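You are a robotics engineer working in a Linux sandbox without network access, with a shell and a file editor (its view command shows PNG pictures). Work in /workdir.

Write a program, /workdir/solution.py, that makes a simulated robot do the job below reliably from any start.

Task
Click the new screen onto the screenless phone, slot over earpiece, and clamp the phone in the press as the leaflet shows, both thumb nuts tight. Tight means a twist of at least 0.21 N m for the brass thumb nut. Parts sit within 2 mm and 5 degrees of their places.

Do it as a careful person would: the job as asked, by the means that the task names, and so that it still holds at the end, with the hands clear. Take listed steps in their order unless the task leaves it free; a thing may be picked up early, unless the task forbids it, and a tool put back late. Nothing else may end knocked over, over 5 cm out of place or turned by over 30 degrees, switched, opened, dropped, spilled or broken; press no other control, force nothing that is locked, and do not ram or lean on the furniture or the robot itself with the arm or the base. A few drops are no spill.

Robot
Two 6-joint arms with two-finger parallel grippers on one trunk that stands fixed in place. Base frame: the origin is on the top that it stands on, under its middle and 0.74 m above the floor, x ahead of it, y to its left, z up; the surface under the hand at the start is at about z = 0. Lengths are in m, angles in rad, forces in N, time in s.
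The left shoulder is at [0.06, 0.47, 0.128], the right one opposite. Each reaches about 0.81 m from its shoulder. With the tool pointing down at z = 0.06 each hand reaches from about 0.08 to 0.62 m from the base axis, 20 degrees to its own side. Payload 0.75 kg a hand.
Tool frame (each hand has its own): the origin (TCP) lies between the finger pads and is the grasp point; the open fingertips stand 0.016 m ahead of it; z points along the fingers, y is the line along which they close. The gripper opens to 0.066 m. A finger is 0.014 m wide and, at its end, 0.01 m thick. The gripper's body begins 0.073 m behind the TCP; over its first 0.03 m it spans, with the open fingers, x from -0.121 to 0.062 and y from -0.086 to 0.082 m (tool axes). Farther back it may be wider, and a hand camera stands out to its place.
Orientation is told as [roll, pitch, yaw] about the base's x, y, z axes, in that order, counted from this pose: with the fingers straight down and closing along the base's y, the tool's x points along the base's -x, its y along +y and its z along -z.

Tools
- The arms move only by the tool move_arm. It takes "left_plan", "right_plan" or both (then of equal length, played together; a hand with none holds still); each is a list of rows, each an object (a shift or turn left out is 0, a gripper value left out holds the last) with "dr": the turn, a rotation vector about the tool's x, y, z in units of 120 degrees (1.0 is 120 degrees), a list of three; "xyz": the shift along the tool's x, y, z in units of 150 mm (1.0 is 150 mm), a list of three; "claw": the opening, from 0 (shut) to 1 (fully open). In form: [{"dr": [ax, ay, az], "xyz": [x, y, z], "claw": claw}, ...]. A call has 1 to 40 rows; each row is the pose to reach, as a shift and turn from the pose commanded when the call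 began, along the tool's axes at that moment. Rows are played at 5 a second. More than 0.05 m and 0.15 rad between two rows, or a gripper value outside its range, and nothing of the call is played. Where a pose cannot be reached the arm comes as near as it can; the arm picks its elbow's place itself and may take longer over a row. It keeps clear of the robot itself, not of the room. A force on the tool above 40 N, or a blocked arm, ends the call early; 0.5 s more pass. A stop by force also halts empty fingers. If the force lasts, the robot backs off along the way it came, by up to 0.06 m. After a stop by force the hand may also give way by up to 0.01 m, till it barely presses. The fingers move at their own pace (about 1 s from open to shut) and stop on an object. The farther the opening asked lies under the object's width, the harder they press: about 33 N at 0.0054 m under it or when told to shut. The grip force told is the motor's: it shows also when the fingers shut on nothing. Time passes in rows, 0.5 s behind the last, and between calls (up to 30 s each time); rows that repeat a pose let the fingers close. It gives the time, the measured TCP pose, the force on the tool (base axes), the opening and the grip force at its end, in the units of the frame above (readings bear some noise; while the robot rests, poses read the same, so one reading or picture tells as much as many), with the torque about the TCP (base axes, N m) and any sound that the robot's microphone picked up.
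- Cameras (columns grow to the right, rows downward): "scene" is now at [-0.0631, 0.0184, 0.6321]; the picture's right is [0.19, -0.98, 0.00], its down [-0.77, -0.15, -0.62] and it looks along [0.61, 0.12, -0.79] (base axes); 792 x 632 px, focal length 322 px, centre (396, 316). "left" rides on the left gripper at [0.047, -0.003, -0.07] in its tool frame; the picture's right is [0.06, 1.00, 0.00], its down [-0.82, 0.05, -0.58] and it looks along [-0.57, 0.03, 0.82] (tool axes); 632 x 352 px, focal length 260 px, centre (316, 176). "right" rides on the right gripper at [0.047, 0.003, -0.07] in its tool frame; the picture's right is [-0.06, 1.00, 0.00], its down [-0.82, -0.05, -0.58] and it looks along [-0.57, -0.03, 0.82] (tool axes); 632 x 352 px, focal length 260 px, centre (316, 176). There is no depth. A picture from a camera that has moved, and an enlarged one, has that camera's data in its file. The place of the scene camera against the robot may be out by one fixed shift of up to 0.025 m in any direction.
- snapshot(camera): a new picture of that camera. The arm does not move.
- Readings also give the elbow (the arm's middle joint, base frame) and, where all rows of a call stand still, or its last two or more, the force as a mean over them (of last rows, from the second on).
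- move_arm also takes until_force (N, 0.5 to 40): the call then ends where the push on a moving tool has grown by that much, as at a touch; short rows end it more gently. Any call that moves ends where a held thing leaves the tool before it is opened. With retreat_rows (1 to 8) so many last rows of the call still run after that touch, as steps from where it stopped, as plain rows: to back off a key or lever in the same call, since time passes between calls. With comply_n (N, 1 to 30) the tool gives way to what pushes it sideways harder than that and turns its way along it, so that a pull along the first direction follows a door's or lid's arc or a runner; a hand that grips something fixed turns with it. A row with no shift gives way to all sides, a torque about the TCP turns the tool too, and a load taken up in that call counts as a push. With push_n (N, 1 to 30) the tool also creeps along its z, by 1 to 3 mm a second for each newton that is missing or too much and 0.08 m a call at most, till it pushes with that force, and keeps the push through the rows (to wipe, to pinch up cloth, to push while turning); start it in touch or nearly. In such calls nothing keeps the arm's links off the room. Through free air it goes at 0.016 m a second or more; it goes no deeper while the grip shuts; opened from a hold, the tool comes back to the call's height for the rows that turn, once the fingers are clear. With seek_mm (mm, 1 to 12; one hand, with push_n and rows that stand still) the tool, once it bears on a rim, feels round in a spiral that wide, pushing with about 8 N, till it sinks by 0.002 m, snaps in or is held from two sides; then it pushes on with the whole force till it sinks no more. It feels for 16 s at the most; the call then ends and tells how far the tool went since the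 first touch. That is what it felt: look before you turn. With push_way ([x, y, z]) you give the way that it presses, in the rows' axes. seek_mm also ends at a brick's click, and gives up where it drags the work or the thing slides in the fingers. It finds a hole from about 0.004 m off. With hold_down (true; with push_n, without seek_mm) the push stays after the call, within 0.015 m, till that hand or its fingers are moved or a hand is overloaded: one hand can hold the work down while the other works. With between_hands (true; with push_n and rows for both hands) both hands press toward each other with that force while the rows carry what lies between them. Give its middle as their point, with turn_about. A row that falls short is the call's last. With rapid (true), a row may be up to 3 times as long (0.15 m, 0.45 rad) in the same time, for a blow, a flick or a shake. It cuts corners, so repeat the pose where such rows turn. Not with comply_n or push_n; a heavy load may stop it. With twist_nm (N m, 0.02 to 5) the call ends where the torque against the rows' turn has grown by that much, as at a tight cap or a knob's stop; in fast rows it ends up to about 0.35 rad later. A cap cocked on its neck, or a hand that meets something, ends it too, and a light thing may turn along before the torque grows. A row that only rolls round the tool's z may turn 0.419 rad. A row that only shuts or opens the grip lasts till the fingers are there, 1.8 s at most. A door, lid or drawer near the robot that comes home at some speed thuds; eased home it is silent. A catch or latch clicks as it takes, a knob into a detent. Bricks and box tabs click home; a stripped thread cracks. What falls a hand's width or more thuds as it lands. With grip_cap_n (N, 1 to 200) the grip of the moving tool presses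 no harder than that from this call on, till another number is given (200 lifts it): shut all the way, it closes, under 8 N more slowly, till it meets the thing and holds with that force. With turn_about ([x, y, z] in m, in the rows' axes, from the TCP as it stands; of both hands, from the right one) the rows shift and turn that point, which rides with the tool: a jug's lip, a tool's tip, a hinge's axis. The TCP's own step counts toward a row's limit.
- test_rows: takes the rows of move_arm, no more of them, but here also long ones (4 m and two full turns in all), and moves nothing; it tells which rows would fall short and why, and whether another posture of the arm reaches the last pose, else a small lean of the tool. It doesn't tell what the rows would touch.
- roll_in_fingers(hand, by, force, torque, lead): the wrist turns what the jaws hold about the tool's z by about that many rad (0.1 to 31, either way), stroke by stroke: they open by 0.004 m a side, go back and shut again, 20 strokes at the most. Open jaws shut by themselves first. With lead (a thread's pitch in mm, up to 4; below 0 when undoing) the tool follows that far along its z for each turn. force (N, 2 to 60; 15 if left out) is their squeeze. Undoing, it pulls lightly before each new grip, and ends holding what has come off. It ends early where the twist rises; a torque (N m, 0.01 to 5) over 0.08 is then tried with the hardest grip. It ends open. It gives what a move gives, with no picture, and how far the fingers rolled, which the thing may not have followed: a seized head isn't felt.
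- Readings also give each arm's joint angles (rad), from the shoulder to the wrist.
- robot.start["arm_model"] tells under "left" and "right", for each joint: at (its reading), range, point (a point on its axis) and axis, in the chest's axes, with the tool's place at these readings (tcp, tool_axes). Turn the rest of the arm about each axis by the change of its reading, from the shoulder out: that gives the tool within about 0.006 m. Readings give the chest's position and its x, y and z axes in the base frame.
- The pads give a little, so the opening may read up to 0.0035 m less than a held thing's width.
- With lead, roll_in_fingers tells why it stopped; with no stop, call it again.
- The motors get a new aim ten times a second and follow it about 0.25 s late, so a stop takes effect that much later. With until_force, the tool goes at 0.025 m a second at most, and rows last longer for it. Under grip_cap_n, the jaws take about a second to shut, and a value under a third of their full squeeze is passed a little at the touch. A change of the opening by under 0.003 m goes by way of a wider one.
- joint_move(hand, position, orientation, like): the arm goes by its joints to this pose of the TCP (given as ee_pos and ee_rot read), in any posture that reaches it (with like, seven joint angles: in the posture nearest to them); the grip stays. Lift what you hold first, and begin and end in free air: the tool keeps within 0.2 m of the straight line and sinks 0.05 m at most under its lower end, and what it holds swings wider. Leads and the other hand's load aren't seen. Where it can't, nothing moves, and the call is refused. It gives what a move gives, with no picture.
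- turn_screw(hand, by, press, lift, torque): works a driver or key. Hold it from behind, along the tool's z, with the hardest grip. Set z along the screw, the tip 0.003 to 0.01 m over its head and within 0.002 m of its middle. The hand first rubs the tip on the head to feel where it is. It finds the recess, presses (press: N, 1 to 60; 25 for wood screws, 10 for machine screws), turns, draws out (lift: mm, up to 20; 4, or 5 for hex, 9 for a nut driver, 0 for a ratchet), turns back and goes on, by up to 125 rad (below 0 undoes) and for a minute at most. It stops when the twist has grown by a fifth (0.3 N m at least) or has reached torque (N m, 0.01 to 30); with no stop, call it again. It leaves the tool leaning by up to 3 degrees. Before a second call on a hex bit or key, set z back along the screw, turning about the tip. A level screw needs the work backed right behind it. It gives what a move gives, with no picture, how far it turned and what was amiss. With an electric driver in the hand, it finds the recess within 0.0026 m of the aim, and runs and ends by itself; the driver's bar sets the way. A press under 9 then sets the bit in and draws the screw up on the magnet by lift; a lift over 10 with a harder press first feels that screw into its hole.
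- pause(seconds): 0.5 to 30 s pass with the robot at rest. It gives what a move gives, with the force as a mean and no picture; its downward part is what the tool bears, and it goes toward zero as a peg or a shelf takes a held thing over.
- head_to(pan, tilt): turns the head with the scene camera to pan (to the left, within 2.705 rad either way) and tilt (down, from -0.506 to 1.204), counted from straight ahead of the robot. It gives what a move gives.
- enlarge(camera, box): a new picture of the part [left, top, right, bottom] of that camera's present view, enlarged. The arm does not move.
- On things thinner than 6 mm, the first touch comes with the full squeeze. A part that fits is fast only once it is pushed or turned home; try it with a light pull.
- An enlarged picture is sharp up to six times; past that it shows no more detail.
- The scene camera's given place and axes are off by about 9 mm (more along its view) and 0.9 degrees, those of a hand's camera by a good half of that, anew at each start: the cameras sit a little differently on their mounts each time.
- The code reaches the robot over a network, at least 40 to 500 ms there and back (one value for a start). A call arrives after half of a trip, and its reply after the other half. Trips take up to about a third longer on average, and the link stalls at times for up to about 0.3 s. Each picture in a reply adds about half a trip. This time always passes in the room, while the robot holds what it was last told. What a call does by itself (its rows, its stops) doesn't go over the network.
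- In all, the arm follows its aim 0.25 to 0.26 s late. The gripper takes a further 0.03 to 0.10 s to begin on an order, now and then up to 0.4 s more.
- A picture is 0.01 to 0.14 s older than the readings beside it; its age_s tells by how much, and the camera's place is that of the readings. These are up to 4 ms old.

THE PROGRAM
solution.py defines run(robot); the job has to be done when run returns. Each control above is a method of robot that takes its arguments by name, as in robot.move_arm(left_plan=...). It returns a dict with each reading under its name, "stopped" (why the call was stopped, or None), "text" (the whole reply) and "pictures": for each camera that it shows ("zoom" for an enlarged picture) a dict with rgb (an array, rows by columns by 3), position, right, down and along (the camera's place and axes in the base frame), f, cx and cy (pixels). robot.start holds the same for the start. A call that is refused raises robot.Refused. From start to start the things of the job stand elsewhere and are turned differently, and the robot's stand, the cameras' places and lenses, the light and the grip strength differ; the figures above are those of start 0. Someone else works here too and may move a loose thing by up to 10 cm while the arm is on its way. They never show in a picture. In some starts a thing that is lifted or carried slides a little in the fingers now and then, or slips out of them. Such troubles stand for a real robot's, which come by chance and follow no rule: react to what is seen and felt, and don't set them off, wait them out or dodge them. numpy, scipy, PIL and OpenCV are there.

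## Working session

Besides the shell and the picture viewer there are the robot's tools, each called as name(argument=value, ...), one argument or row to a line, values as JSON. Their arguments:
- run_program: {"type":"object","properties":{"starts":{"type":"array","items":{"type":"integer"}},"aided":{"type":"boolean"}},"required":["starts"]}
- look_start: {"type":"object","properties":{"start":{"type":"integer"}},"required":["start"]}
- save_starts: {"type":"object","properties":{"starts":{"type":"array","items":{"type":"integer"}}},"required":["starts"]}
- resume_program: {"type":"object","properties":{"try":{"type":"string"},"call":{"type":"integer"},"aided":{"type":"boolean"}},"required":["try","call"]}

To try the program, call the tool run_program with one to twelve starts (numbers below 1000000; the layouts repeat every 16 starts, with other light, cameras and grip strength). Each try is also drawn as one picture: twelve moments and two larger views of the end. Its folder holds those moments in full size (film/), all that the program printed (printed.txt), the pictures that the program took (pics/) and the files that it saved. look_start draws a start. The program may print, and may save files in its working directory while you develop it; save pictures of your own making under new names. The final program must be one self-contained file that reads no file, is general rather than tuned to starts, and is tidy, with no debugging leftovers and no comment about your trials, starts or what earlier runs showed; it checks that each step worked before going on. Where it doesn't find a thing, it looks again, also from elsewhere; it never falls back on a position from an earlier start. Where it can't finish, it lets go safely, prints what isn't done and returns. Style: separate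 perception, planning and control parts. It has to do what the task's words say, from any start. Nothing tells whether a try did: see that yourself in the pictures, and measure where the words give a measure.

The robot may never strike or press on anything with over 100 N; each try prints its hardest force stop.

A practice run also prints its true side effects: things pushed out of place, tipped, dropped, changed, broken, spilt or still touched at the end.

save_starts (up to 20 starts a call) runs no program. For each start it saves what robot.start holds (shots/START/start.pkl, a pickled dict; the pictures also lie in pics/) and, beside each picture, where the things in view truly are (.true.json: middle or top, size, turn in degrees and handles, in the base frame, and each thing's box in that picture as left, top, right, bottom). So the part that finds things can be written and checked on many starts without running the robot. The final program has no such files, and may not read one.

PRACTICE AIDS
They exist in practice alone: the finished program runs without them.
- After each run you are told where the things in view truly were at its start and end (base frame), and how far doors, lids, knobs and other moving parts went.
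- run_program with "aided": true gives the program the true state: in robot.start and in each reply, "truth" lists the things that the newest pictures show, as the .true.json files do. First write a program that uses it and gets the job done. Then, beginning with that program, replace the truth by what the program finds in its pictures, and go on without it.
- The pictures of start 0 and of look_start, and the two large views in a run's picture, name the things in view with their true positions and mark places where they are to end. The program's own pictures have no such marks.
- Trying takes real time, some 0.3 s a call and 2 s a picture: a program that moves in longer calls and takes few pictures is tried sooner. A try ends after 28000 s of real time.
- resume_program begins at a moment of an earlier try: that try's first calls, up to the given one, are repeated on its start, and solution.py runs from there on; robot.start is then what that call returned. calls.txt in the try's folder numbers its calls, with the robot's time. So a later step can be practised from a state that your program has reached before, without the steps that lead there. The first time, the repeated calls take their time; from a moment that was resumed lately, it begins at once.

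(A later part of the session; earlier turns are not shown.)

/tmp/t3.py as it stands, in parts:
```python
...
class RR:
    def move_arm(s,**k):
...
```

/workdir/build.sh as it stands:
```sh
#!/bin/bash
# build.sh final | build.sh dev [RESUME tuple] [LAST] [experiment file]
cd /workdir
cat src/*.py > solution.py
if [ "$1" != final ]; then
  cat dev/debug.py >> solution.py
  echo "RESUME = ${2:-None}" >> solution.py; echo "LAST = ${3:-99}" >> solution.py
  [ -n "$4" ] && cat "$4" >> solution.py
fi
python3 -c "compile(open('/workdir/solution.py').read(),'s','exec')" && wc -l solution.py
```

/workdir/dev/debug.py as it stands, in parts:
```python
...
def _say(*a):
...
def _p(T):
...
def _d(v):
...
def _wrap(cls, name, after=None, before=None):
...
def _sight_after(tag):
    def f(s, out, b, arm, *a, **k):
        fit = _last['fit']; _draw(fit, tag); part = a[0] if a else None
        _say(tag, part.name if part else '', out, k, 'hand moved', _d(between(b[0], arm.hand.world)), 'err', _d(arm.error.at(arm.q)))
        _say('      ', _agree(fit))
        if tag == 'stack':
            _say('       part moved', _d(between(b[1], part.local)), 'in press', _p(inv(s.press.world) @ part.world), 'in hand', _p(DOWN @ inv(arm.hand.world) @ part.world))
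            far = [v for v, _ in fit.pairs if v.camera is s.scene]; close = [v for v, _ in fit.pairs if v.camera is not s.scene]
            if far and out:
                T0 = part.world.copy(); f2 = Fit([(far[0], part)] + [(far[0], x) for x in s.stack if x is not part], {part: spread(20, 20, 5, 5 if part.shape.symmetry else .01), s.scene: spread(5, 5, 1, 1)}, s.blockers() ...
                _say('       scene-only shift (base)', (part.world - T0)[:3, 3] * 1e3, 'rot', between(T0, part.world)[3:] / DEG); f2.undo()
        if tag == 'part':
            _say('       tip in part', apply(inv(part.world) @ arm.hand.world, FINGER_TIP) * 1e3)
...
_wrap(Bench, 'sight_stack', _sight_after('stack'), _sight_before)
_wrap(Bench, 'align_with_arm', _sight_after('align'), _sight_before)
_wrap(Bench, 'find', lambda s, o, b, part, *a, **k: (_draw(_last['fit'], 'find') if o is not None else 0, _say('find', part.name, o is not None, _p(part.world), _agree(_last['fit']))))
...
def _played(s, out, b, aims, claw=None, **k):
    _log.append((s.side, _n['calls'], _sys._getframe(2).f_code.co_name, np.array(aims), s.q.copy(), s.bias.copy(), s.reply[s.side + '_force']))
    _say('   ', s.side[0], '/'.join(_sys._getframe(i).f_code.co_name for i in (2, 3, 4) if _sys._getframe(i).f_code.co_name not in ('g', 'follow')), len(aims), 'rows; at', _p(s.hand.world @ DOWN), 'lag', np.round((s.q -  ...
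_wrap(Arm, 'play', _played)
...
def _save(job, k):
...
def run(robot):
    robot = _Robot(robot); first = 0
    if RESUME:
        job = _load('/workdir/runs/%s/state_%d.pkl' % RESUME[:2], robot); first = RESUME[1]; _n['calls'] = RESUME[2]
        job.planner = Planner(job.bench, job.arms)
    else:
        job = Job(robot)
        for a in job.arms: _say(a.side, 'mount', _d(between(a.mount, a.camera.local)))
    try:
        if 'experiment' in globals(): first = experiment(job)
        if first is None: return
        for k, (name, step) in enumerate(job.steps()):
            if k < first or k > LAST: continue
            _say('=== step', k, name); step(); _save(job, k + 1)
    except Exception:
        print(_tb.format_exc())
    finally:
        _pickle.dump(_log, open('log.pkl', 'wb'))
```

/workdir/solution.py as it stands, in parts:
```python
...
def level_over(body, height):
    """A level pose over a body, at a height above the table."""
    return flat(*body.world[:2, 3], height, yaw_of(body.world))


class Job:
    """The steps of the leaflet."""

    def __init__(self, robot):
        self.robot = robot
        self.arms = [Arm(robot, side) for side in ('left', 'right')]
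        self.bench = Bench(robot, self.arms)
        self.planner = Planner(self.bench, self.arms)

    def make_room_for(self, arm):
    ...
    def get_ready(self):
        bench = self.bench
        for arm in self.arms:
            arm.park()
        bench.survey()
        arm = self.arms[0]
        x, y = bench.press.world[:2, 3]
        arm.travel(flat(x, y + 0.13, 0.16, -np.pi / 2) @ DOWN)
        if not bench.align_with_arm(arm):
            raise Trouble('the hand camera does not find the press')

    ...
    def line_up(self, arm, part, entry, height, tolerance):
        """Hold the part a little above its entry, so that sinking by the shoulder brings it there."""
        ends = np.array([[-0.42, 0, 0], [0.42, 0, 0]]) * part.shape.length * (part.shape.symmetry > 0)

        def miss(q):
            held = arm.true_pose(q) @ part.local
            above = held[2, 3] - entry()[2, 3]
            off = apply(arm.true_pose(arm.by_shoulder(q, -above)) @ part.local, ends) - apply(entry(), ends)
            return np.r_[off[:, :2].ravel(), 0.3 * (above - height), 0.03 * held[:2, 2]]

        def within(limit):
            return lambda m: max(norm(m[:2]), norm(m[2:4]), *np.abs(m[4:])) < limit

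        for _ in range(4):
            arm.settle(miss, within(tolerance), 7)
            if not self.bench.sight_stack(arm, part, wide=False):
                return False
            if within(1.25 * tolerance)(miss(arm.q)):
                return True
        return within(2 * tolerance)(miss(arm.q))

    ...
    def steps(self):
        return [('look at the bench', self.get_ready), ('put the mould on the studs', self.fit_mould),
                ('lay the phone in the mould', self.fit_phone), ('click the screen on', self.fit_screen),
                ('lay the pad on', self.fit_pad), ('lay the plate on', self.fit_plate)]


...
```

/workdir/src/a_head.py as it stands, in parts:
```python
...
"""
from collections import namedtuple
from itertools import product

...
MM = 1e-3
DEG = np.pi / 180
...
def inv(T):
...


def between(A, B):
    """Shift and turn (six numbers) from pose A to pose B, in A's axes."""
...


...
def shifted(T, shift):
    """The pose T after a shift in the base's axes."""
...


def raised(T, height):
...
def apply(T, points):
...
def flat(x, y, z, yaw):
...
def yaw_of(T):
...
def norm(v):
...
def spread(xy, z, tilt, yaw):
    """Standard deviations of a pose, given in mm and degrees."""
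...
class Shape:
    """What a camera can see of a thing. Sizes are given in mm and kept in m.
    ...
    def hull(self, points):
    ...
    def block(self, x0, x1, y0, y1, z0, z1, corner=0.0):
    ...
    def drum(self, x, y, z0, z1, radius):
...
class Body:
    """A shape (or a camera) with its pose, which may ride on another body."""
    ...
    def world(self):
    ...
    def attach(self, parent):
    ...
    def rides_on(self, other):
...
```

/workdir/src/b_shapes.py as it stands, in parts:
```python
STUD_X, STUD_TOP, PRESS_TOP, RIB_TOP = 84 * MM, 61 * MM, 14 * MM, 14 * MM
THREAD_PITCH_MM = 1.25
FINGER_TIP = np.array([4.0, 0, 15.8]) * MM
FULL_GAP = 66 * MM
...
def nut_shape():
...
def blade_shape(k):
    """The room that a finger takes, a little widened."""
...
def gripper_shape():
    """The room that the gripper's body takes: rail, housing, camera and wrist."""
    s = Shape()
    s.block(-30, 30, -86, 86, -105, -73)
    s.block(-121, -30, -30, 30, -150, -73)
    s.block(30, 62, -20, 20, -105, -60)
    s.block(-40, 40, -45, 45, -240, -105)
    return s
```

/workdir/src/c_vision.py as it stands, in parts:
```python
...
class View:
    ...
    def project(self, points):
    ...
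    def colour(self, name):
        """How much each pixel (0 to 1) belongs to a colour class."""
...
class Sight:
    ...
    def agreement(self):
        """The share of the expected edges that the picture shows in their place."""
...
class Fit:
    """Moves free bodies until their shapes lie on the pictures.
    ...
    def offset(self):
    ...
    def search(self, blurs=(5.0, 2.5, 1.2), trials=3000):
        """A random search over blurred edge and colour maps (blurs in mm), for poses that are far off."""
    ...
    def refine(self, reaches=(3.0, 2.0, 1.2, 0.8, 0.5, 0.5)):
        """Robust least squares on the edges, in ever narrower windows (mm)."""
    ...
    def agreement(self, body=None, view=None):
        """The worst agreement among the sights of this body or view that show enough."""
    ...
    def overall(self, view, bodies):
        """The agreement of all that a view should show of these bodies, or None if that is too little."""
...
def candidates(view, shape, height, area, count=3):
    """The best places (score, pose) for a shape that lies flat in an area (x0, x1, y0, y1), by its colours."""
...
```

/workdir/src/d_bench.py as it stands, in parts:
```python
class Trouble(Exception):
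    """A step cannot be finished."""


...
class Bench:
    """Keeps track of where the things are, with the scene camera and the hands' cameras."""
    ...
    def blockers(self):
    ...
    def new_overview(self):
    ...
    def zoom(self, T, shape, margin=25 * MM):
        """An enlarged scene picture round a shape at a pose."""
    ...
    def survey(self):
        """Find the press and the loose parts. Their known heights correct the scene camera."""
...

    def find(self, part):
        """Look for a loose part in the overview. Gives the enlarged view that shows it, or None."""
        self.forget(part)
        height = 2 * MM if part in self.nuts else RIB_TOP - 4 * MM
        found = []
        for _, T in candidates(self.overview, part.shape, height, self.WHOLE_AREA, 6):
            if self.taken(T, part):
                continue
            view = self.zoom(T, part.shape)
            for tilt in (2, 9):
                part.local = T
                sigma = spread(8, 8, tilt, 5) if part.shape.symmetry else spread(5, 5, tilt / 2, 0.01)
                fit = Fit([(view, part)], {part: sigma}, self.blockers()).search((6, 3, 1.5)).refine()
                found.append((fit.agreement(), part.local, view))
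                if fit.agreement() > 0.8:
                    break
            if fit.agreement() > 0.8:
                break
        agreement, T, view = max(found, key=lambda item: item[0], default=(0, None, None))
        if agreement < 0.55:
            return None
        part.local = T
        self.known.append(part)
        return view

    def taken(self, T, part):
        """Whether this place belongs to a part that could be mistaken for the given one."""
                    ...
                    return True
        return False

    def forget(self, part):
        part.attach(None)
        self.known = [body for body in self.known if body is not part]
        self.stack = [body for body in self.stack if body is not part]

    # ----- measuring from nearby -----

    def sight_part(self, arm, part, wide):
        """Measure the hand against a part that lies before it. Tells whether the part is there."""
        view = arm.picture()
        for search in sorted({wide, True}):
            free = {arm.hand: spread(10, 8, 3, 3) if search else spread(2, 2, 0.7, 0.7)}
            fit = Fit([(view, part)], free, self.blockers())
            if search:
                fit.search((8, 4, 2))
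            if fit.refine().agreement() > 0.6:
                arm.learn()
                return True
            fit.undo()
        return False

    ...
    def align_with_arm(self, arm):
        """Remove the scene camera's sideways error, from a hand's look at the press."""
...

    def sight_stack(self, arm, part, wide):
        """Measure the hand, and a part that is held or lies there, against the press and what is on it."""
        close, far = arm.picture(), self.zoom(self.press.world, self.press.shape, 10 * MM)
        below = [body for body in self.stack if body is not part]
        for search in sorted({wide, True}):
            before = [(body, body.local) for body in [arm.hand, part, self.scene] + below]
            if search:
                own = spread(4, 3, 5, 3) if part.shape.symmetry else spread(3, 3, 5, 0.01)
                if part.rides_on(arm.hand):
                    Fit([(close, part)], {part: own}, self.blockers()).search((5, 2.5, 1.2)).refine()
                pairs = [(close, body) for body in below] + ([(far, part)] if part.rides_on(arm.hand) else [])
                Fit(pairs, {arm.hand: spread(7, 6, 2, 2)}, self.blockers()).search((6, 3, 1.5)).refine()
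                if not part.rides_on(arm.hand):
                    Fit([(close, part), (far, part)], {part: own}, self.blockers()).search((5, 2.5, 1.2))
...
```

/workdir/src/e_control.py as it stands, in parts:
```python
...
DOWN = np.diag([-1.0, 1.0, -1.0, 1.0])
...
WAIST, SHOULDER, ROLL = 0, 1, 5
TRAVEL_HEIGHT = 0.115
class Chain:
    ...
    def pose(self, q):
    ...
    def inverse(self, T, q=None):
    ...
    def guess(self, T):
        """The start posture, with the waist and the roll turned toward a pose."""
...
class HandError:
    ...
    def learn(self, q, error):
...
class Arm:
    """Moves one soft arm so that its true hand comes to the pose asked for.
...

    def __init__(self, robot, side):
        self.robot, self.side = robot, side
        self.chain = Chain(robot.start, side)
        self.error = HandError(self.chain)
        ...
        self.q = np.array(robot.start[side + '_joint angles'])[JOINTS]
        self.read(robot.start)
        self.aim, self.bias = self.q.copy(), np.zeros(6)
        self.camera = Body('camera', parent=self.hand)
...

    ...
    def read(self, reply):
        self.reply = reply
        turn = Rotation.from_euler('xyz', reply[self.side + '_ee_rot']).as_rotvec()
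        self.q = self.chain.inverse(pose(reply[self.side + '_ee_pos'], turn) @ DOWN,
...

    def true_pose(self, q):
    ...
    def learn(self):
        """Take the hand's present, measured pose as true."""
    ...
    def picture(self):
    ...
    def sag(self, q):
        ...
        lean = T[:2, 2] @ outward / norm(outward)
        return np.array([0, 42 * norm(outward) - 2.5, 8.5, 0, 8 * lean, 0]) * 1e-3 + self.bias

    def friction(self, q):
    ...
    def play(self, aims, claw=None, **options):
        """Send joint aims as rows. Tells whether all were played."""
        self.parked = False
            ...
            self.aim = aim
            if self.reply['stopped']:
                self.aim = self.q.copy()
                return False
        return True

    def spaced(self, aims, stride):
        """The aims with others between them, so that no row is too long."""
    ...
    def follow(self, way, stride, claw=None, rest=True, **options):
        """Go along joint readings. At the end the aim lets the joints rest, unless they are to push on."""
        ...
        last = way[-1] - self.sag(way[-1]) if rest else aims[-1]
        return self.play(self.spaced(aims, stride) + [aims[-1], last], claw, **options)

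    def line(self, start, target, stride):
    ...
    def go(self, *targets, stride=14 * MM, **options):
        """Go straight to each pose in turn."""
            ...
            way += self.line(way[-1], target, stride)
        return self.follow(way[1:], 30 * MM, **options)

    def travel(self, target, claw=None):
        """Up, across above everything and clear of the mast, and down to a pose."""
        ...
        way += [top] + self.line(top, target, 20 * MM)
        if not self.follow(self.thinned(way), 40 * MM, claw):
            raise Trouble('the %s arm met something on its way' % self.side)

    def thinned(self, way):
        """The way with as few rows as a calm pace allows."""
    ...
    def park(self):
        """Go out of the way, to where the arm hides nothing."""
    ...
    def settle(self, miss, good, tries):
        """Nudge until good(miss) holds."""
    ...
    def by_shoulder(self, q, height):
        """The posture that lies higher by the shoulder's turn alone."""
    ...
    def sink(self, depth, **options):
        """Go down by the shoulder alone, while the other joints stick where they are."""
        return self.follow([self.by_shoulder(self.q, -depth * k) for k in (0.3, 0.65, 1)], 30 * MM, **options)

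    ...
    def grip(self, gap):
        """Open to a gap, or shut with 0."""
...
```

```bash
cd /workdir && python3 - <<'E'
def sub(path, pairs):
    s=open(path).read()
    for a,b in pairs:
        assert s.count(a)==1,(path,a,s.count(a))
        s=s.replace(a,b)
    open(path,'w').write(s)
sub('src/b_shapes.py',[
("""STUD_X, STUD_TOP, PRESS_TOP, RIB_TOP = 84 * MM, 61 * MM, 14 * MM, 14 * MM
THREAD_PITCH_MM = 1.25
""","""STUD_X, STUD_TOP, RIB_TOP = 84 * MM, 61 * MM, 14 * MM
THREAD_LEAD = 1.25 * MM / (2 * np.pi)
"""),
("""    s.block(30, 62, -20, 20, -105, -60)
""","""    s.hull([(x, y, z) for x, z in [(30, -82), (64, -58), (77, -77), (43, -101)] for y in (-22, 22)])
"""),
])
sub('src/d_bench.py',[
('''    def find(self, part):
        """Look for a loose part in the overview. Gives the enlarged view that shows it, or None."""
        self.forget(part)
        height = 2 * MM if part in self.nuts else RIB_TOP - 4 * MM
        found = []
        for _, T in candidates(self.overview, part.shape, height, self.WHOLE_AREA, 6):
            if self.taken(T, part):
                continue
            view = self.zoom(T, part.shape)
''','''    def places(self, part, view, on_press):
        """Where a part may lie by its colours: on the bench, or else on the press."""
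        yield from candidates(view, part.shape, 2 * MM if part in self.nuts else RIB_TOP - 4 * MM, self.WHOLE_AREA, 4)
        if on_press:
            x, y = self.press.world[:2, 3]
            for height in (28 * MM, 48 * MM):
                yield from candidates(view, part.shape, height, (x - 0.07, x + 0.07, y - 0.13, y + 0.13), 2)

    def find(self, part, close=None, on_press=False):
        """Look for a loose part in the overview or in a hand's view. Gives the view that shows it, or None."""
        self.forget(part)
        found = []
        for _, T in self.places(part, close or self.overview, on_press):
            if self.taken(T, part):
                continue
            view = close or self.zoom(T, part.shape)
'''),
('''            if fit.refine().agreement() > 0.6:
                arm.learn()
''','''            off = fit.refine().offset()
            if fit.agreement() > 0.6 and norm(off[:3]) < 20 * MM and norm(off[3:]) < 9 * DEG:
                arm.learn()
'''),
('''    # ----- measuring from nearby -----
''','''    def is_bare(self, T, shape):
        """Whether the overview shows nothing but the table where a shape would lie."""
        x, y = shape.length / 2 + 10 * MM, shape.width / 2 + 20 * MM
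        grid = [(a, b, 0) for a in np.linspace(-x, x, 21) for b in np.linspace(-y, y, 11)]
        pixels = self.overview.project(apply(T, grid))[0]
        if not self.overview.inside(pixels).all():
            return False
        u, v = pixels.round().astype(int).T
        return np.mean(sum(self.overview.colour(name)[v, u] for name in ('grey', 'dark', 'green', 'red', 'brass'))) < 0.02

    # ----- measuring from nearby -----
'''),
('''    def sight_stack(self, arm, part, wide):''','''    def sight_nut(self, arm, nut):
        """Measure the hand against the press, and how high a nut stands on its stud."""
        close, far = arm.picture(), self.zoom(self.press.world, self.press.shape, 10 * MM)
        below = [body for body in self.stack if body is not nut]
        Fit([(close, body) for body in below], {arm.hand: spread(5, 5, 2, 2)}, self.blockers()).search((5, 2.5, 1.2)).refine()
        Fit([(close, nut), (far, nut)], {nut: spread(0.1, 3, 0.1, 0.01)}, self.blockers()).search((2.5, 1.2))
        free = {arm.hand: spread(2, 2, 0.7, 0.7), self.scene: spread(0.1, 0.1, 0.02, 0.02), nut: spread(0.1, 1, 0.1, 0.01)}
        fit = Fit([(view, body) for view in (close, far) for body in below + [nut]], free, self.blockers())
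        fit.refine((2.0, 1.2, 0.8, 0.5, 0.5))
        if fit.agreement(nut, close) < 0.6 or (fit.overall(close, below) or 0) < 0.45:
            arm.read(arm.reply)
            return False
        arm.learn()
        return True

    def sight_stack(self, arm, part, wide):'''),
])
sub('src/e_control.py',[
("""    def __init__(self, robot, side):
        self.robot, self.side = robot, side
""","""    def __init__(self, robot, side, sounds):
        self.robot, self.side, self.sounds = robot, side, sounds
"""),
("self.aim, self.bias = self.q.copy(), np.zeros(6)","self.aim, self.bias, self.load = self.q.copy(), np.zeros(6), 0.0"),
("""        self.reply = reply
""","""        if reply is not self.reply:
            self.sounds += re.findall('[a-z]+', reply.get('heard') or '')
        self.reply = reply
"""),
("        self.read(robot.start)\n","        self.reply = None\n        self.read(robot.start)\n"),
("""        return np.array([0, 42 * norm(outward) - 2.5, 8.5, 0, 8 * lean, 0]) * 1e-3 + self.bias
""","""        shoulder = (42 + 6.5 * self.load) * norm(outward) - 2.5
        return np.array([0, shoulder, 8.5 + 0.8 * self.load, 0, 8 * lean, 0]) * 1e-3 + self.bias
"""),
('''        """Send joint aims as rows. Tells whether all were played."""''','''        """Send joint aims as rows. A stop is a trouble unless the options ask for one."""'''),
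("""            if self.reply['stopped']:
                self.aim = self.q.copy()
                return False
        return True
""","""            if 'out of reach' in self.reply['text']:
                self.aim = self.q - self.sag(self.q)
                raise Trouble('the %s arm does not reach' % self.side)
            if self.reply['stopped']:
                self.aim = self.q.copy()
                if not options:
                    raise Trouble('the %s arm was %s' % (self.side, self.reply['stopped']))
                return
"""),
("""        return self.play(self.spaced(aims, stride) + [aims[-1], last], claw, **options)
""","""        self.play(self.spaced(aims, stride) + [aims[-1], last], claw, **options)
"""),
("        return self.follow(way[1:], 30 * MM, **options)\n","        self.follow(way[1:], 30 * MM, **options)\n"),
("""        if not self.follow(self.thinned(way), 40 * MM, claw):
            raise Trouble('the %s arm met something on its way' % self.side)
""","""        self.follow(self.thinned(way), 40 * MM, claw)
"""),
("        return self.follow([self.by_shoulder(self.q, -depth * k)","        self.follow([self.by_shoulder(self.q, -depth * k)"),
])
sub('src/a_head.py',[("from collections import namedtuple\n","import re\nfrom collections import namedtuple\n")])
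E
cat > src/f_plan.py <<'E'
# =============================================================================
# Planning
# =============================================================================

Move = namedtuple('Move', 'cost arm source grasp goal')

# Of each part: how high the fingertips stand over its underside when they hold it,
# how high its underside lies in the press, and its weight (N).
Handling = namedtuple('Handling', 'bite seat weight')
HANDLING = {'mould': Handling(2.5 * MM, 14 * MM, 1.0), 'phone': Handling(1.5 * MM, 22 * MM, 0.8),
            'screen': Handling(-1.3 * MM, 28.5 * MM, 0.2), 'pad': Handling(2.5 * MM, 29.5 * MM, 1.1),
            'plate': Handling(3 * MM, 37.5 * MM, 3.0), 'nut': Handling(6 * MM, 55.3 * MM, 0.7)}
PLATE_TOP = 47.5 * MM
LONGEST_STRETCH = 0.59


def opening_for(part):
    return min(part.shape.width + 14 * MM, FULL_GAP)


def grasp_pose(part, yaw, lean, along, bite=None):
    """The tool's pose in a part's axes. A nut is held on the wrist's own axis."""
    bite = HANDLING[part.name].bite if bite is None else bite
    turn = flat(0, 0, 0, yaw) @ DOWN @ pose(turn=(0, lean, 0))
    middle = apply(turn, FINGER_TIP * (part.shape.symmetry > 0, 1, 1))
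    lowest = apply(turn, FINGER_TIP + np.array([[-4.8 * MM, 0, 0], [4.8 * MM, 0, 0]]))[:, 2].min()
    return shifted(turn, (along - middle[0], -middle[1], bite - lowest))


def alike(part, T):
    """All poses in which a part lies just as it does at T."""
    return [T @ flat(0, 0, 0, yaw) for yaw in np.arange(0, 2 * np.pi - 0.01, part.shape.symmetry or 15 * DEG)]


def cloud(shape, spacing=7 * MM):
    """Points all over a shape's solids."""
    points = []
    for corners in shape.corners:
        for k, a in enumerate(corners):
            points += [np.linspace(a, b, int(norm(a - b) / spacing) + 2) for b in corners[:k]]
    return np.unique((np.vstack(points) / (3 * MM)).round(), axis=0) * 3 * MM


def distance_to(body, points):
    local = apply(inv(body.world), points)
    return min((local @ planes[:, :3].T + planes[:, 3]).max(axis=1).min() for planes in body.shape.solids)


class Planner:
    """Chooses the arm and the grasp that take a part from where it is to where it belongs."""

    LEANS = np.array([0, 5, -5, 10, -10, 15, -15, 20, -20, 25, -25, 30, -30]) * DEG

    def __init__(self, bench, arms):
        self.bench, self.arms = bench, arms
        robot = Shape()
        robot.drum(0, 0, 0, 800, 30)
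        robot.drum(0, 0, 0, 25, 60)
        for arm in arms:
            robot.drum(*arm.chain.shoulder[:2] / MM, 0, 160, 75)
        self.robot = Body('robot', robot)
        self.body_points = cloud(gripper_shape())
        self.blade_points = [cloud(blade_shape(k), 4 * MM) for k in (-1, 1)]

    def reach_cost(self, arm, T):
        stretch = arm.chain.stretch(raised(T, max(TRAVEL_HEIGHT - T[2, 3], 0)))
        roll = abs(arm.chain.guess(T)[ROLL])
        if stretch > LONGEST_STRETCH or roll > 2.8:
            return np.inf
        near_leaflet = apply(T, self.body_points[::20])[:, 0].max() - 0.5
        return 80 * max(stretch - 0.56, 0) + 0.3 * roll + 30 * max(near_leaflet, 0)

    @staticmethod
    def joints_allow(arm, T):
        for target in (T, raised(T, max(TRAVEL_HEIGHT - T[2, 3], 0))):
            q = arm.chain.inverse(target)
            inside = np.all((q > arm.chain.limits[:, 0] + 0.08) & (q < arm.chain.limits[:, 1] - 0.08))
            if not inside or norm(between(arm.chain.pose(q), target)) > 1e-4:
                return False
        return True

    def crowding(self, part, points):
        """The cost of points that come near the other things."""
        middle = points.mean(axis=0)[:2]
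        others = [body for body in self.bench.known if body is not part and norm(body.world[:2, 3] - middle) < 0.35]
        return max(5 - min(distance_to(body, points) for body in others + [self.robot]) / MM, 0) ** 2 / 5

    def open_gripper(self, part):
        gap = opening_for(part)
        return np.vstack([self.body_points] + [p + (0, k * gap / 2, 0) for k, p in zip((-1, 1), self.blade_points)])

    def moves(self, part, goals, arms):
        """The possible moves, the cheapest first, as far as reach can tell."""
        found = []
        alongs = {'phone': [0, 15, -15, 30, -30], 'screen': [0, 15, -15, 30, -30], 'nut': [0]}.get(part.name, [0, 12, -12])
        bite = max(HANDLING[part.name].bite, 0.0) if part.world[2, 3] < RIB_TOP / 2 else None
        sources = alike(part, part.world)
        yaws = (0, np.pi) if part.shape.symmetry > np.pi else (0,)
        for arm, yaw, lean, along in product(arms, yaws, self.LEANS, alongs):
            grasp = grasp_pose(part, yaw, lean, along * MM, bite)
            starts = sorted((self.reach_cost(arm, T @ grasp), k) for k, T in enumerate(sources))[:8]
            if starts[0][0] < np.inf:
                ends = sorted((self.reach_cost(arm, T @ grasp), k) for k, T in enumerate(goals))[:2]
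                awkward = 0.08 * abs(lean) / DEG + 0.06 * abs(along)
                found += [Move(awkward + a + b, arm, sources[k], grasp, goals[j]) for a, k in starts for b, j in ends]
        return sorted((move for move in found if move.cost < np.inf), key=lambda move: move.cost)

    def best(self, part, goals, arms=None, avoid=()):
        """The best move that the joints allow and that leaves room round the gripper, or None."""
        best = None
        for move in self.moves(part, goals, arms or self.arms)[:120]:
            if best is not None and move.cost >= best.cost:
                break
            start, end = move.source @ move.grasp, move.goal @ move.grasp
            if self.joints_allow(move.arm, start) and self.joints_allow(move.arm, end):
                cost = move.cost + self.crowding(part, apply(start, self.open_gripper(part)))
                cost += self.crowding(part, apply(end, self.body_points))
                cost += 1.5 * sum(norm(between(start, tried) * (1, 1, 1, 0.05, 0.05, 0.05)) < 6 * MM for tried in avoid)
                if best is None or cost < best.cost:
                    best = move._replace(cost=cost)
        return best

    def relay(self, part, goals):
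        """A move to a bare spot of the table that lies nearer to both arms, or None."""
        spots = [flat(x, y, 0, yaw) for x in np.arange(0.12, 0.25, 0.02) for y in np.arange(-0.2, 0.21, 0.04)
                 for yaw in ((np.pi / 2, np.pi / 3, 2 * np.pi / 3) if part.shape.symmetry else (0,))]
        spots.sort(key=lambda T: norm(T[:2, 3] - (0.16, 0.3 * goals[0][1, 3])))
        for spot in [T for T in spots if self.bench.is_bare(T, part.shape)][:4]:
            move = self.best(part, alike(part, spot))
            if move is not None:
                return move
        return None

    def touch(self, part, along=0.0):
        """The arm and the tool's pose with which shut fingers press on a part's top."""
        options = []
        for arm, yaw, lean in product(self.arms, np.arange(0, 360, 30) * DEG, self.LEANS):
            T = part.world @ pose((along, 0, 0)) @ grasp_pose(part, yaw, lean, 0, part.shape.top)
            options.append((self.reach_cost(arm, T) + 0.08 * abs(lean) / DEG + 0.3 * abs(np.sin(yaw)), arm, T))
        options = sorted(options, key=lambda option: option[0])[:12]
        options = [(cost + self.crowding(part, apply(T, self.body_points)), arm, T) for cost, arm, T in options]
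        return min(options, key=lambda option: option[0])[1:]

    def turner(self, nut):
        """The arm that reaches a nut best with an upright hand, and that hand's pose in mid-stroke."""
        T = flat(*nut.world[:3, 3], 0) @ grasp_pose(nut, 0, 0, 0)
        arm = min(self.arms, key=lambda arm: arm.chain.stretch(T))
        return arm, T @ pose(turn=(0, 0, arm.chain.guess(T)[ROLL]))


E
cat > src/g_job.py <<'E'
def level_over(body, height):
    """A level pose over a body, at a height above the table."""
    return flat(*body.world[:2, 3], height, yaw_of(body.world))


def demand(condition, complaint):
    if not condition:
        raise Trouble(complaint)


class Handler:
    """Picks parts up and puts them down, with one arm at a time."""

    ATTEMPTS = 7

    def __init__(self, arms, bench, planner):
        self.arms, self.bench, self.planner = arms, bench, planner

    def make_room_for(self, arm):
        for other in self.arms:
            if other is not arm:
                other.park()

    @staticmethod
    def lookouts(arm):
        """Poses from which a hand's camera sees the arm's side of the bench."""
        side = np.sign(arm.chain.shoulder[1])
        for x, y, yaw in [(0.3, 0.22, -60), (0.3, 0.3, 0), (0.26, 0.42, 40), (0.24, 0.28, -120), (0.2, 0.22, -170)]:
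            yield flat(x, side * y, 0.2, side * yaw * DEG) @ DOWN

    def locate(self, part):
        """Find a part anew: with the arms out of the way, and failing that from elsewhere."""
        bench = self.bench
        self.make_room_for(None)
        bench.new_overview()
        if bench.find(part, on_press=True):
            return
        for arm in self.arms:
            self.make_room_for(arm)
            for place in self.lookouts(arm):
                arm.travel(place, claw=1.0)
                bench.new_overview()
                if bench.find(part) or bench.find(part, arm.picture(), on_press=True):
                    return
        raise Lost('the %s is not to be seen' % part.name)

    # ----- picking up -----

    def pick(self, part, move):
        arm, bench = move.arm, self.bench
        part.local = move.source
        self.make_room_for(arm)
        over = part.shape.top - HANDLING[part.name].bite + 7 * MM
        along = 0.3 if part.shape.symmetry else 1.0

        def target(height):
            return part.world @ raised(move.grasp, height)

        def bring_to(height, sideways, upward):
            def miss(q):
                T = inv(part.world) @ arm.true_pose(q)
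                shift = apply(T, FINGER_TIP) - apply(raised(move.grasp, height), FINGER_TIP)
                return np.r_[shift * (along, 1, sideways / upward), 0.04 * between(move.grasp, T)[3:]]
            arm.settle(miss, lambda m: np.abs(m).max() < sideways, 5)

        arm.travel(raised(target(0), 60 * MM), claw=opening_for(part) / FULL_GAP)
        demand(bench.sight_part(arm, part, wide=True), 'the %s is not where it was' % part.name)
        arm.go(target(over))
        demand(bench.sight_part(arm, part, wide=False), 'the %s is not where it was' % part.name)
        bring_to(over, 1.3 * MM, 4 * MM)
        arm.go(target(0), stride=5 * MM)
        bring_to(0, 1.3 * MM, 1 * MM)
        arm.grip(0)
        demand(self.holds(arm, part), 'the fingers missed the %s' % part.name)
        part.attach(arm.hand)
        arm.load = HANDLING[part.name].weight

    @staticmethod
    def holds(arm, part):
        return -5 * MM < arm.gap - part.shape.width < 2 * MM

    # ----- putting down -----

    def look_at_held(self, arm, part, wide=False):
        demand(self.holds(arm, part), 'the %s slipped' % part.name)
        demand(self.bench.sight_stack(arm, part, wide), 'the %s is not to be seen in the hand' % part.name)

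    def line_up(self, arm, part, entry, height, tolerance=0.6 * MM):
        """Hold the part a little above its entry, so that sinking by the shoulder brings it there."""
        ends = np.array([[-0.42, 0, 0], [0.42, 0, 0]]) * part.shape.length * (part.shape.symmetry > 0)

        def miss(q):
            held = arm.true_pose(q) @ part.local
            above = held[2, 3] - entry()[2, 3]
            off = apply(arm.true_pose(arm.by_shoulder(q, -above)) @ part.local, ends) - apply(entry(), ends)
            return np.r_[off[:, :2].ravel(), 0.3 * (above - height), 0.03 * held[:2, 2]]

        def within(limit):
            return lambda m: max(norm(m[:2]), norm(m[2:4]), *np.abs(m[4:])) < limit

        for _ in range(4):
            arm.settle(miss, within(tolerance), 7)
            self.look_at_held(arm, part)
            if within(1.25 * tolerance)(miss(arm.q)):
                return
        demand(within(2 * tolerance)(miss(arm.q)), 'the %s does not line up' % part.name)

    def enter(self, arm, part, seat, entry_height):
        """Bring a held part to the press and start it into its place. The first look is from beside."""
        def entry():
            return raised(seat(), entry_height)

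        clear = max(STUD_TOP + 8 * MM - entry()[2, 3], 0)
        arm.travel(shifted(entry(), (45 * MM, 0, clear + 7 * MM)) @ inv(part.local))
        self.look_at_held(arm, part, wide=True)
        arm.go(raised(entry(), clear) @ inv(part.local), raised(entry(), 4 * MM) @ inv(part.local))
        for _ in range(3):
            self.line_up(arm, part, entry, 3.5 * MM)
            arm.sink(min(part.world[2, 3] - seat()[2, 3] + 0.5 * MM, 11 * MM))
            if entry_height < 3 * MM:
                return
            self.look_at_held(arm, part)
            ends = apply(part.world, [[-0.42 * part.shape.length, 0, 0], [0.42 * part.shape.length, 0, 0]])
            if ends[:, 2].max() < entry()[2, 3] - 2 * MM:
                return
            arm.go(raised(entry(), 4 * MM) @ inv(part.local))
            self.look_at_held(arm, part)
        raise Trouble('the %s does not go in' % part.name)

    def slide_down(self, arm, part, seat):
        """Lower a part along the studs. Where it binds, set it straight and go on."""
        def miss(q):
            off = between(seat(), arm.true_pose(q) @ part.local)
            return np.r_[off[:2], 0.05 * off[3:]]

        for attempt in range(4):
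            if part.world[2, 3] < seat()[2, 3] + 2.5 * MM:
                return
            if attempt:
                arm.follow([arm.q], 30 * MM)
                self.look_at_held(arm, part)
                arm.settle(miss, lambda m: np.abs(m).max() < 0.6 * MM, 3)
            arm.go(raised(seat(), -0.5 * MM) @ inv(part.local), stride=6 * MM)

    @staticmethod
    def let_go(arm, part):
        part.attach(None)
        arm.grip(arm.gap + 7 * MM)
        arm.load = 0.0
        arm.go(raised(arm.hand.world, 35 * MM))

    def set_down(self, arm, part, place):
        """Lay a held part on the bench."""
        arm.travel(raised(place, 15 * MM) @ inv(part.local))
        arm.go(raised(place, -3 * MM) @ inv(part.local), stride=4 * MM)
        self.let_go(arm, part)

    def back_out(self, part, move):
        """After a trouble: put the part back if it is still held, and leave the hand empty."""
        arm = move.arm
        try:
            if part.rides_on(arm.hand) and arm.gap > 10 * MM:
                self.set_down(arm, part, move.source)
        except Trouble as trouble:
            print('While putting the %s back: %s' % (part.name, trouble))
        arm.load = 0.0
        arm.grip(opening_for(part))
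        self.bench.forget(part)

    # ----- whole moves -----

    @staticmethod
    def sits(part, seat):
        off = min((between(T, part.world) for T in alike(part, seat)), key=lambda off: abs(off[5]))
        level = norm(off[3:5]) < (2 if part.shape.symmetry else 8) * DEG
        return level and norm(off[:2]) < 1.6 * MM and abs(off[2]) < 2 * MM and (abs(off[5]) < 3 * DEG or not part.shape.symmetry)

    def install(self, part, seat, entry_height):
        """Bring a part to its seat. After a trouble, begin again from wherever it has got to."""
        bench, tried = self.bench, []
        for _ in range(self.ATTEMPTS):
            if part not in bench.known:
                self.locate(part)
            move = self.planner.best(part, alike(part, seat()), avoid=tried)
            direct = move is not None
            move = move or self.planner.relay(part, [seat()])
            demand(move is not None, 'the %s is out of reach' % part.name)
            tried.append(move.source @ move.grasp)
            try:
                self.pick(part, move)
                if not direct:
                    self.set_down(move.arm, part, move.goal)
                    bench.forget(part)
                elif self.place(move.arm, part, seat, inv(seat()) @ move.goal, entry_height):
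                    bench.stack.append(part)
                    return
            except Trouble as trouble:
                print('Trying again: %s.' % trouble)
                self.back_out(part, move)
        raise Trouble('the %s does not come to its place' % part.name)

    def place(self, arm, part, seat, turn, entry_height):
        """Put a held part in the press. Tells whether it sits."""
        self.enter(arm, part, lambda: seat() @ turn, entry_height)
        if entry_height > 10 * MM:
            self.slide_down(arm, part, lambda: seat() @ turn)
        self.let_go(arm, part)
        part.local = raised(part.local, max(seat()[2, 3] - part.world[2, 3], -3 * MM))
        demand(self.bench.sight_stack(arm, part, wide=False), 'the %s is not to be seen in the press' % part.name)
        return self.sits(part, seat())


class Job:
    """The steps of the leaflet."""

    def __init__(self, robot):
        self.robot, self.sounds = robot, []
        self.arms = [Arm(robot, side, self.sounds) for side in ('left', 'right')]
        self.bench = Bench(robot, self.arms)
        self.planner = Planner(self.bench, self.arms)
        self.handler = Handler(self.arms, self.bench, self.planner)

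    def get_ready(self):
        bench = self.bench
        for arm in self.arms:
            arm.park()
        bench.survey()
        arm = self.arms[0]
        x, y = bench.press.world[:2, 3]
        arm.travel(flat(x, y + 0.13, 0.16, -np.pi / 2) @ DOWN)
        if not bench.align_with_arm(arm):
            raise Trouble('the hand camera does not find the press')

    def hang_on_studs(self, part):
        height = HANDLING[part.name].seat
        self.handler.install(part, lambda: level_over(self.bench.press, height), STUD_TOP - height)

    def fit_mould(self):
        self.hang_on_studs(self.bench.mould)

    def fit_phone(self):
        mould = self.bench.mould
        turn = flat(0, 0, 0, 0 if np.sin(yaw_of(mould.world)) < 0 else np.pi)
        self.handler.install(self.bench.phone, lambda: level_over(mould, HANDLING['phone'].seat) @ turn, 4 * MM)

    def lay_screen(self):
        self.handler.install(self.bench.screen, lambda: level_over(self.bench.phone, HANDLING['screen'].seat + 1 * MM), 0.5 * MM)

    @property
    def clicked(self):
        return [sound for sound in self.sounds if sound in ('snap', 'pop')][-1:] == ['snap']

    def click_screen(self):
        screen = self.bench.screen
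        arm, T = self.planner.touch(screen)
        self.handler.make_room_for(arm)
        arm.travel(raised(T, 12 * MM), claw=0.0) if norm(between(arm.hand.world, T)[3:]) > 0.1 else arm.go(raised(T, 12 * MM), claw=0.0)
        arm.grip(0)
        self.bench.sight_stack(arm, screen, wide=True)
        arm.go(raised(T, 3 * MM))
        arm.sink(9 * MM, rest=False)
        arm.go(raised(T, 30 * MM))
        demand(self.clicked, 'no click')

    def fit_pad(self):
        self.hang_on_studs(self.bench.pad)

    def fit_plate(self):
        self.hang_on_studs(self.bench.plate)

    # ----- the nuts -----

    def on_stud(self, k, height):
        return level_over(self.bench.press, height) @ pose((k * STUD_X, 0, 0))

    def pair_nuts(self):
        """Each nut with the stud that it is brought to most easily."""
        for nut in self.bench.nuts:
            if nut not in self.bench.known:
                self.handler.locate(nut)

        def cost(nut, k):
            move = self.planner.best(nut, alike(nut, self.on_stud(k, HANDLING['nut'].seat)))
            return 20 if move is None else move.cost

        return min((list(zip(self.bench.nuts, sides)) for sides in ((1, -1), (-1, 1))),
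                   key=lambda pairs: sum(cost(*pair) for pair in pairs))

    def measure_nut(self, arm, nut):
        k = np.sign(apply(inv(self.bench.press.world), nut.world[:3, 3])[0])
        nut.local = self.on_stud(k, nut.world[2, 3])
        demand(self.bench.sight_nut(arm, nut), 'a nut is not on its stud')

    def centre_on(self, arm, nut):
        """Set the wrist's own axis on the nut's."""
        def miss(q):
            T = arm.true_pose(q)
            return np.r_[(apply(T, (0, 0, 13 * MM)) - apply(nut.world, (0, 0, 8.8 * MM))) * (1, 1, 0.4), 0.04 * T[:2, 2]]

        arm.settle(miss, lambda m: np.abs(m).max() < 0.6 * MM, 6)

    def go_to_nut(self, nut):
        arm, T = self.planner.turner(nut)
        self.handler.make_room_for(arm)
        arm.travel(raised(T, 20 * MM), claw=40 * MM / FULL_GAP)
        self.measure_nut(arm, nut)
        arm.go(self.planner.turner(nut)[1], stride=6 * MM)
        self.centre_on(arm, nut)
        return arm

    def stroke(self, arm, nut, angle):
        """Turn a nut by one stroke of the wrist, and end with open fingers."""
        arm.roll(arm.aim[ROLL] - angle / 2)
        arm.grip(0)
        turned = arm.roll(angle, twist_nm=0.15)
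        arm.grip(37 * MM)
        nut.local = raised(nut.local, -turned * THREAD_LEAD)

    def run_down(self, nut, gap):
        arm = self.go_to_nut(nut)
        for _ in range(12):
            rest = (nut.world[2, 3] - PLATE_TOP - gap) / THREAD_LEAD
            if rest < 0.5:
                return arm
            rest = min(rest - 3 if rest > 6 else rest, 14)
            count = int(np.ceil(rest / 4.7))
            for _ in range(count):
                self.stroke(arm, nut, rest / count)
            arm.roll(arm.aim[ROLL])
            self.measure_nut(arm, nut)
            self.centre_on(arm, nut)
        raise Trouble('a nut does not run down')

    def fit_nuts(self):
        for nut, k in self.pair_nuts():
            self.handler.install(nut, lambda: self.on_stud(k, HANDLING['nut'].seat), STUD_TOP - HANDLING['nut'].seat)
            self.run_down(nut, 0.3 * MM)

    def steps(self):
        return [('look at the bench', self.get_ready), ('put the mould on the studs', self.fit_mould),
                ('lay the phone in the mould', self.fit_phone), ('lay the screen on the phone', self.lay_screen),
                ('click the screen on', self.click_screen), ('lay the pad on', self.fit_pad),
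                ('lay the plate on', self.fit_plate), ('put the nuts on', self.fit_nuts)]


def run(robot):
    job = Job(robot)
    for name, step in job.steps():
        step()
E
python3 - <<'E'
s=open('/workdir/src/d_bench.py').read()
s=s.replace('''    """A step cannot be finished."""
''','''    """Something did not go as planned."""
''')
open('/workdir/src/d_bench.py','w').write(s)
s=open('/workdir/src/g_job.py').read()
s=s.replace("raise Lost(","raise Trouble(")
open('/workdir/src/g_job.py','w').write(s)
s=open('/workdir/dev/debug.py').read()
s=s.replace("_wrap(Bench, 'align_with_arm'","_wrap(Bench, 'sight_nut', _sight_after('nut'), _sight_before)\n_wrap(Bench, 'align_with_arm'")
s=s.replace("        if tag == 'stack':\n","        if tag == 'nut': _say('       nut in press', _p(inv(s.press.world) @ part.world), 'moved', _d(between(b[1], part.local)))\n        if tag == 'stack':\n")
s=s.replace("            if far and out:","            if far and out and False:")
s=s.replace("        job.planner = Planner(job.bench, job.arms)\n","""        job.planner = Planner(job.bench, job.arms)
        if not hasattr(job, 'sounds'):
            job.sounds = ['snap']
            for a in job.arms: a.sounds = job.sounds; a.load = 0.0; a.hand.shape = gripper_shape()
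            for n in job.bench.nuts: n.shape = nut_shape()
        job.handler = Handler(job.arms, job.bench, job.planner)
""")
s=s.replace("'F', s.reply[s.side + '_force'], 'gap","'F', s.reply[s.side + '_force'], 'Tz', s.reply[s.side + '_torque'][2], 'gap")
open('/workdir/dev/debug.py','w').write(s)
E
cat > dev/exp9.py <<'E'
def tr(job,arm,all=True):
    r=job.robot.snapshot(camera=arm.side)
    print('      ',[(t['name'][:9],t['yaw'],t['tilt'],t['foot_top_z']) for t in r.get('truth',[]) if t['centre'][1]>-0.1 and t['centre'][1]<0.2 and t['centre'][0]<0.5 and (all or 'nut' in t['name'])])
def small(job,arm,nut,n,step,limit):
    arm.roll(arm.aim[ROLL]-n*step/2); arm.grip(0)
    for k in range(n):
        arm.roll(step,0.1); tz=arm.reply[arm.side+'_torque'][2]
        _say('SMALL',arm.side,k,'roll %.3f lag %.3f'%(arm.q[ROLL],arm.q[ROLL]-arm.aim[ROLL]),'torque',tz,'heard',arm.reply.get('heard'))
        if tz>limit: break
    arm.roll(arm.aim[ROLL]-arm.q[ROLL]); arm.grip(38*MM); arm.roll(arm.aim[ROLL]); job.measure_nut(arm,nut); tr(job,arm)
def experiment(job):
    b=job.bench; robot=job.robot
    A=max(b.nuts,key=lambda n:n.world[2,3]); B=min(b.nuts,key=lambda n:n.world[2,3]); arm=job.arms[0]
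    arm.read(robot.move_arm(left_plan=[{'xyz':[0,0,-0.1]},{'xyz':[0,0,-0.2]}]))
    up=pose((0.3,0.2,0.21))@DOWN
    arm.read(robot.joint_move(hand='left',position=up[:3,3].tolist(),orientation=[0,0,0])); arm.aim=arm.chain.inverse(up,arm.q); arm.parked=False
    A.local=job.on_stud(1,47.8*MM); b.stack.append(A)
    job.handler.install(B,lambda:job.on_stud(-1,HANDLING['nut'].seat),STUD_TOP-HANDLING['nut'].seat)
    tr(job,job.arms[1])
    arm=job.run_down(B,0.3*MM); tr(job,arm)
    _save(job,9)
    small(job,arm,B,10,0.15,0.2)
    _save(job,10)
E
./build.sh dev "('015_start0',8,219)" 99 dev/exp9.py
```

```text
1888 solution.py
```

resume_program(
  try="016_start0",
  call=219,
  aided=true,
)

```text
start 0: the program ran to its end; ended at 932 s after 247 calls; force stops 0; side effects: none; picture: runs/020_start0/film.png
truly, at the start (base frame, m): green phone mould middle [0.169, 0.252, 0.014], turned -137.0 degrees; screenless pink phone middle [0.165, -0.232, 0.018], turned -93.0 degrees; black press pad middle [0.329, 0.379, 0.018], turned -95.0 degrees; red pressure plate middle [0.411, 0.371, 0.019], turned -95.0 degrees; new white screen middle [0.251, -0.236, 0.015], turned -93.0 degrees; brass thumb nut middle [0.141, 0.04, 0.008], turned 117.0 degrees; brass thumb nut middle [0.447, -0.216, 0.008], turned 65.0 degrees; grey press mat middle [0.327, 0.379, 0.007], turned -95.0 degrees; grey screen mat middle [0.242, -0.258, 0.007], turned -93.0 degrees; screen press leaflet middle [0.639, 0.113, 0.133], turned -84.0 degrees
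truly, at the end (base frame, m): green phone mould middle [0.32, 0.06, 0.02], turned -90.0 degrees; screenless pink phone middle [0.32, 0.059, 0.026], turned -90.0 degrees; black press pad middle [0.32, 0.06, 0.034], turned -90.0 degrees; red pressure plate middle [0.321, 0.06, 0.043], turned -90.0 degrees; new white screen middle [0.32, 0.059, 0.029], turned -90.0 degrees; brass thumb nut middle [0.32, 0.144, 0.056], turned 77.0 degrees; brass thumb nut middle [0.32, -0.024, 0.063], turned -131.0 degrees; grey press mat middle [0.327, 0.379, 0.007], turned -95.0 degrees; grey screen mat middle [0.242, -0.258, 0.007], turned -93.0 degrees; screen press leaflet middle [0.639, 0.113, 0.133], turned -84.0 degrees
s]     r roll/stroke 12 rows; at (318.2 -27.6 79.4 | -0.6 0.4 -163.2) lag [-0.4 -4.6  3.1  1.4 -0.6  6.9] F [-2.2, -3.7, 1.5] Tz 0.01 gap 28.8
[455  394s]     r grip/stroke 1 rows; at (318.4 -27.6 79.5 | -0.5 0.4 -162.9) lag [-0.5 -3.7  1.2  0.8  1.2  2.9] F [-1.9, -2.2, -0.2] Tz -0.03 gap 36.8
[456  396s]     r roll/stroke 12 rows; at (318.6 -27.5 78.2 | 0.2 0.3 -69.9) lag [ 0.2 -3.1  3.2  2.2 -1.7 -7.4] F [-0.7, 0.3, -0.1] Tz -0.01 gap 36.8
[457  397s]     r grip/stroke 1 rows; at (318.8 -27.5 78.2 | 0.2 0.3 -70.4) lag [ 0.  -2.8  2.6  1.8 -1.5  1.5] F [1.0, 2.1, 0.0] Tz 0.03 gap 28.8
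[458  399s]     r roll/stroke 12 rows; at (318.5 -27.4 78.8 | -0.6 0.4 -163.2) lag [-0.7 -2.9  2.1  1.3 -1.3  7.6] F [1.4, 1.7, 1.3] Tz -0.01 gap 28.8
[459  399s]     r grip/stroke 1 rows; at (318.5 -27.4 78.2 | -0.7 0.5 -162.9) lag [-0.7 -4.5  7.   1.5 -7.5  2.4] F [1.3, 2.1, 0.0] Tz -0.03 gap 36.8
[460  401s]     r roll/stroke 12 rows; at (318.7 -27.9 78.2 | 0.2 0.2 -69.9) lag [ 0.2 -3.2  3.3  0.7 -0.4 -7. ] F [-1.3, -1.8, -0.7] Tz -0.01 gap 36.8
[461  402s]     r grip/stroke 1 rows; at (318.9 -27.9 78.3 | 0.2 0.2 -70.4) lag [ 0.  -2.9  2.5  0.3  0.1  1.8] F [-1.5, -3.2, -0.2] Tz -0.04 gap 29.0
[462  404s]     r roll/stroke 12 rows; at (318.1 -27.5 79.3 | -0.5 0.4 -163.1) lag [ 0.4 -3.3  1.   0.   1.6  6. ] F [-1.3, -3.4, 0.7] Tz 0.0 gap 29.0
[463  405s]     r grip/stroke 1 rows; at (318.3 -27.5 79.3 | -0.5 0.4 -162.8) lag [-0.  -2.9  0.4  0.2  1.9  1.6] F [-0.9, 0.5, -0.5] Tz 0.02 gap 36.9
[464  406s]     r roll/run_down 6 rows; at (318.7 -27.3 79.1 | 0.4 -0.5 64.2) lag [ 0.5 -3.8  2.8  1.8 -1.7 -9.2] F [-1.4, -1.5, -0.5] Tz 0.05 gap 36.9
[466  410s] nut nut True {} hand moved (-0.08 0.05 0.08 | 0.05 -0.24 -0.09) err (6.50 -6.32 -0.39 | -0.12 1.84 -3.55)
[466  410s]        c.press:0.60/39 c.mould:0.98/24 c.pad:0.82/9 c.plate:0.94/58 c.nut:0.98/78 f.press:0.94/117 f.mould:0.95/64 f.phone:0.00/20 f.screen:0.60/20 f.pad:1.00/56 f.plate:0.97/87 f.nut:0.93/81
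[466  410s]        nut in press (-84.0 -0.1 55.7 | 0.0 0.1 -0.0) moved (-0.03 -0.13 3.12 | 0.06 -0.01 -0.00)
Traceback (most recent call last):
  File "solution.py", line 1855, in run
    if 'experiment' in globals(): first = experiment(job)
                                          ~~~~~~~~~~^^^^^
  File "solution.py", line 1885, in experiment
    arm=job.run_down(B,0.3*MM); tr(job,arm)
  File "solution.py", line 1718, in run_down
    raise Trouble('a nut does not run down')
<run_path>.Trouble: a nut does not run down
```

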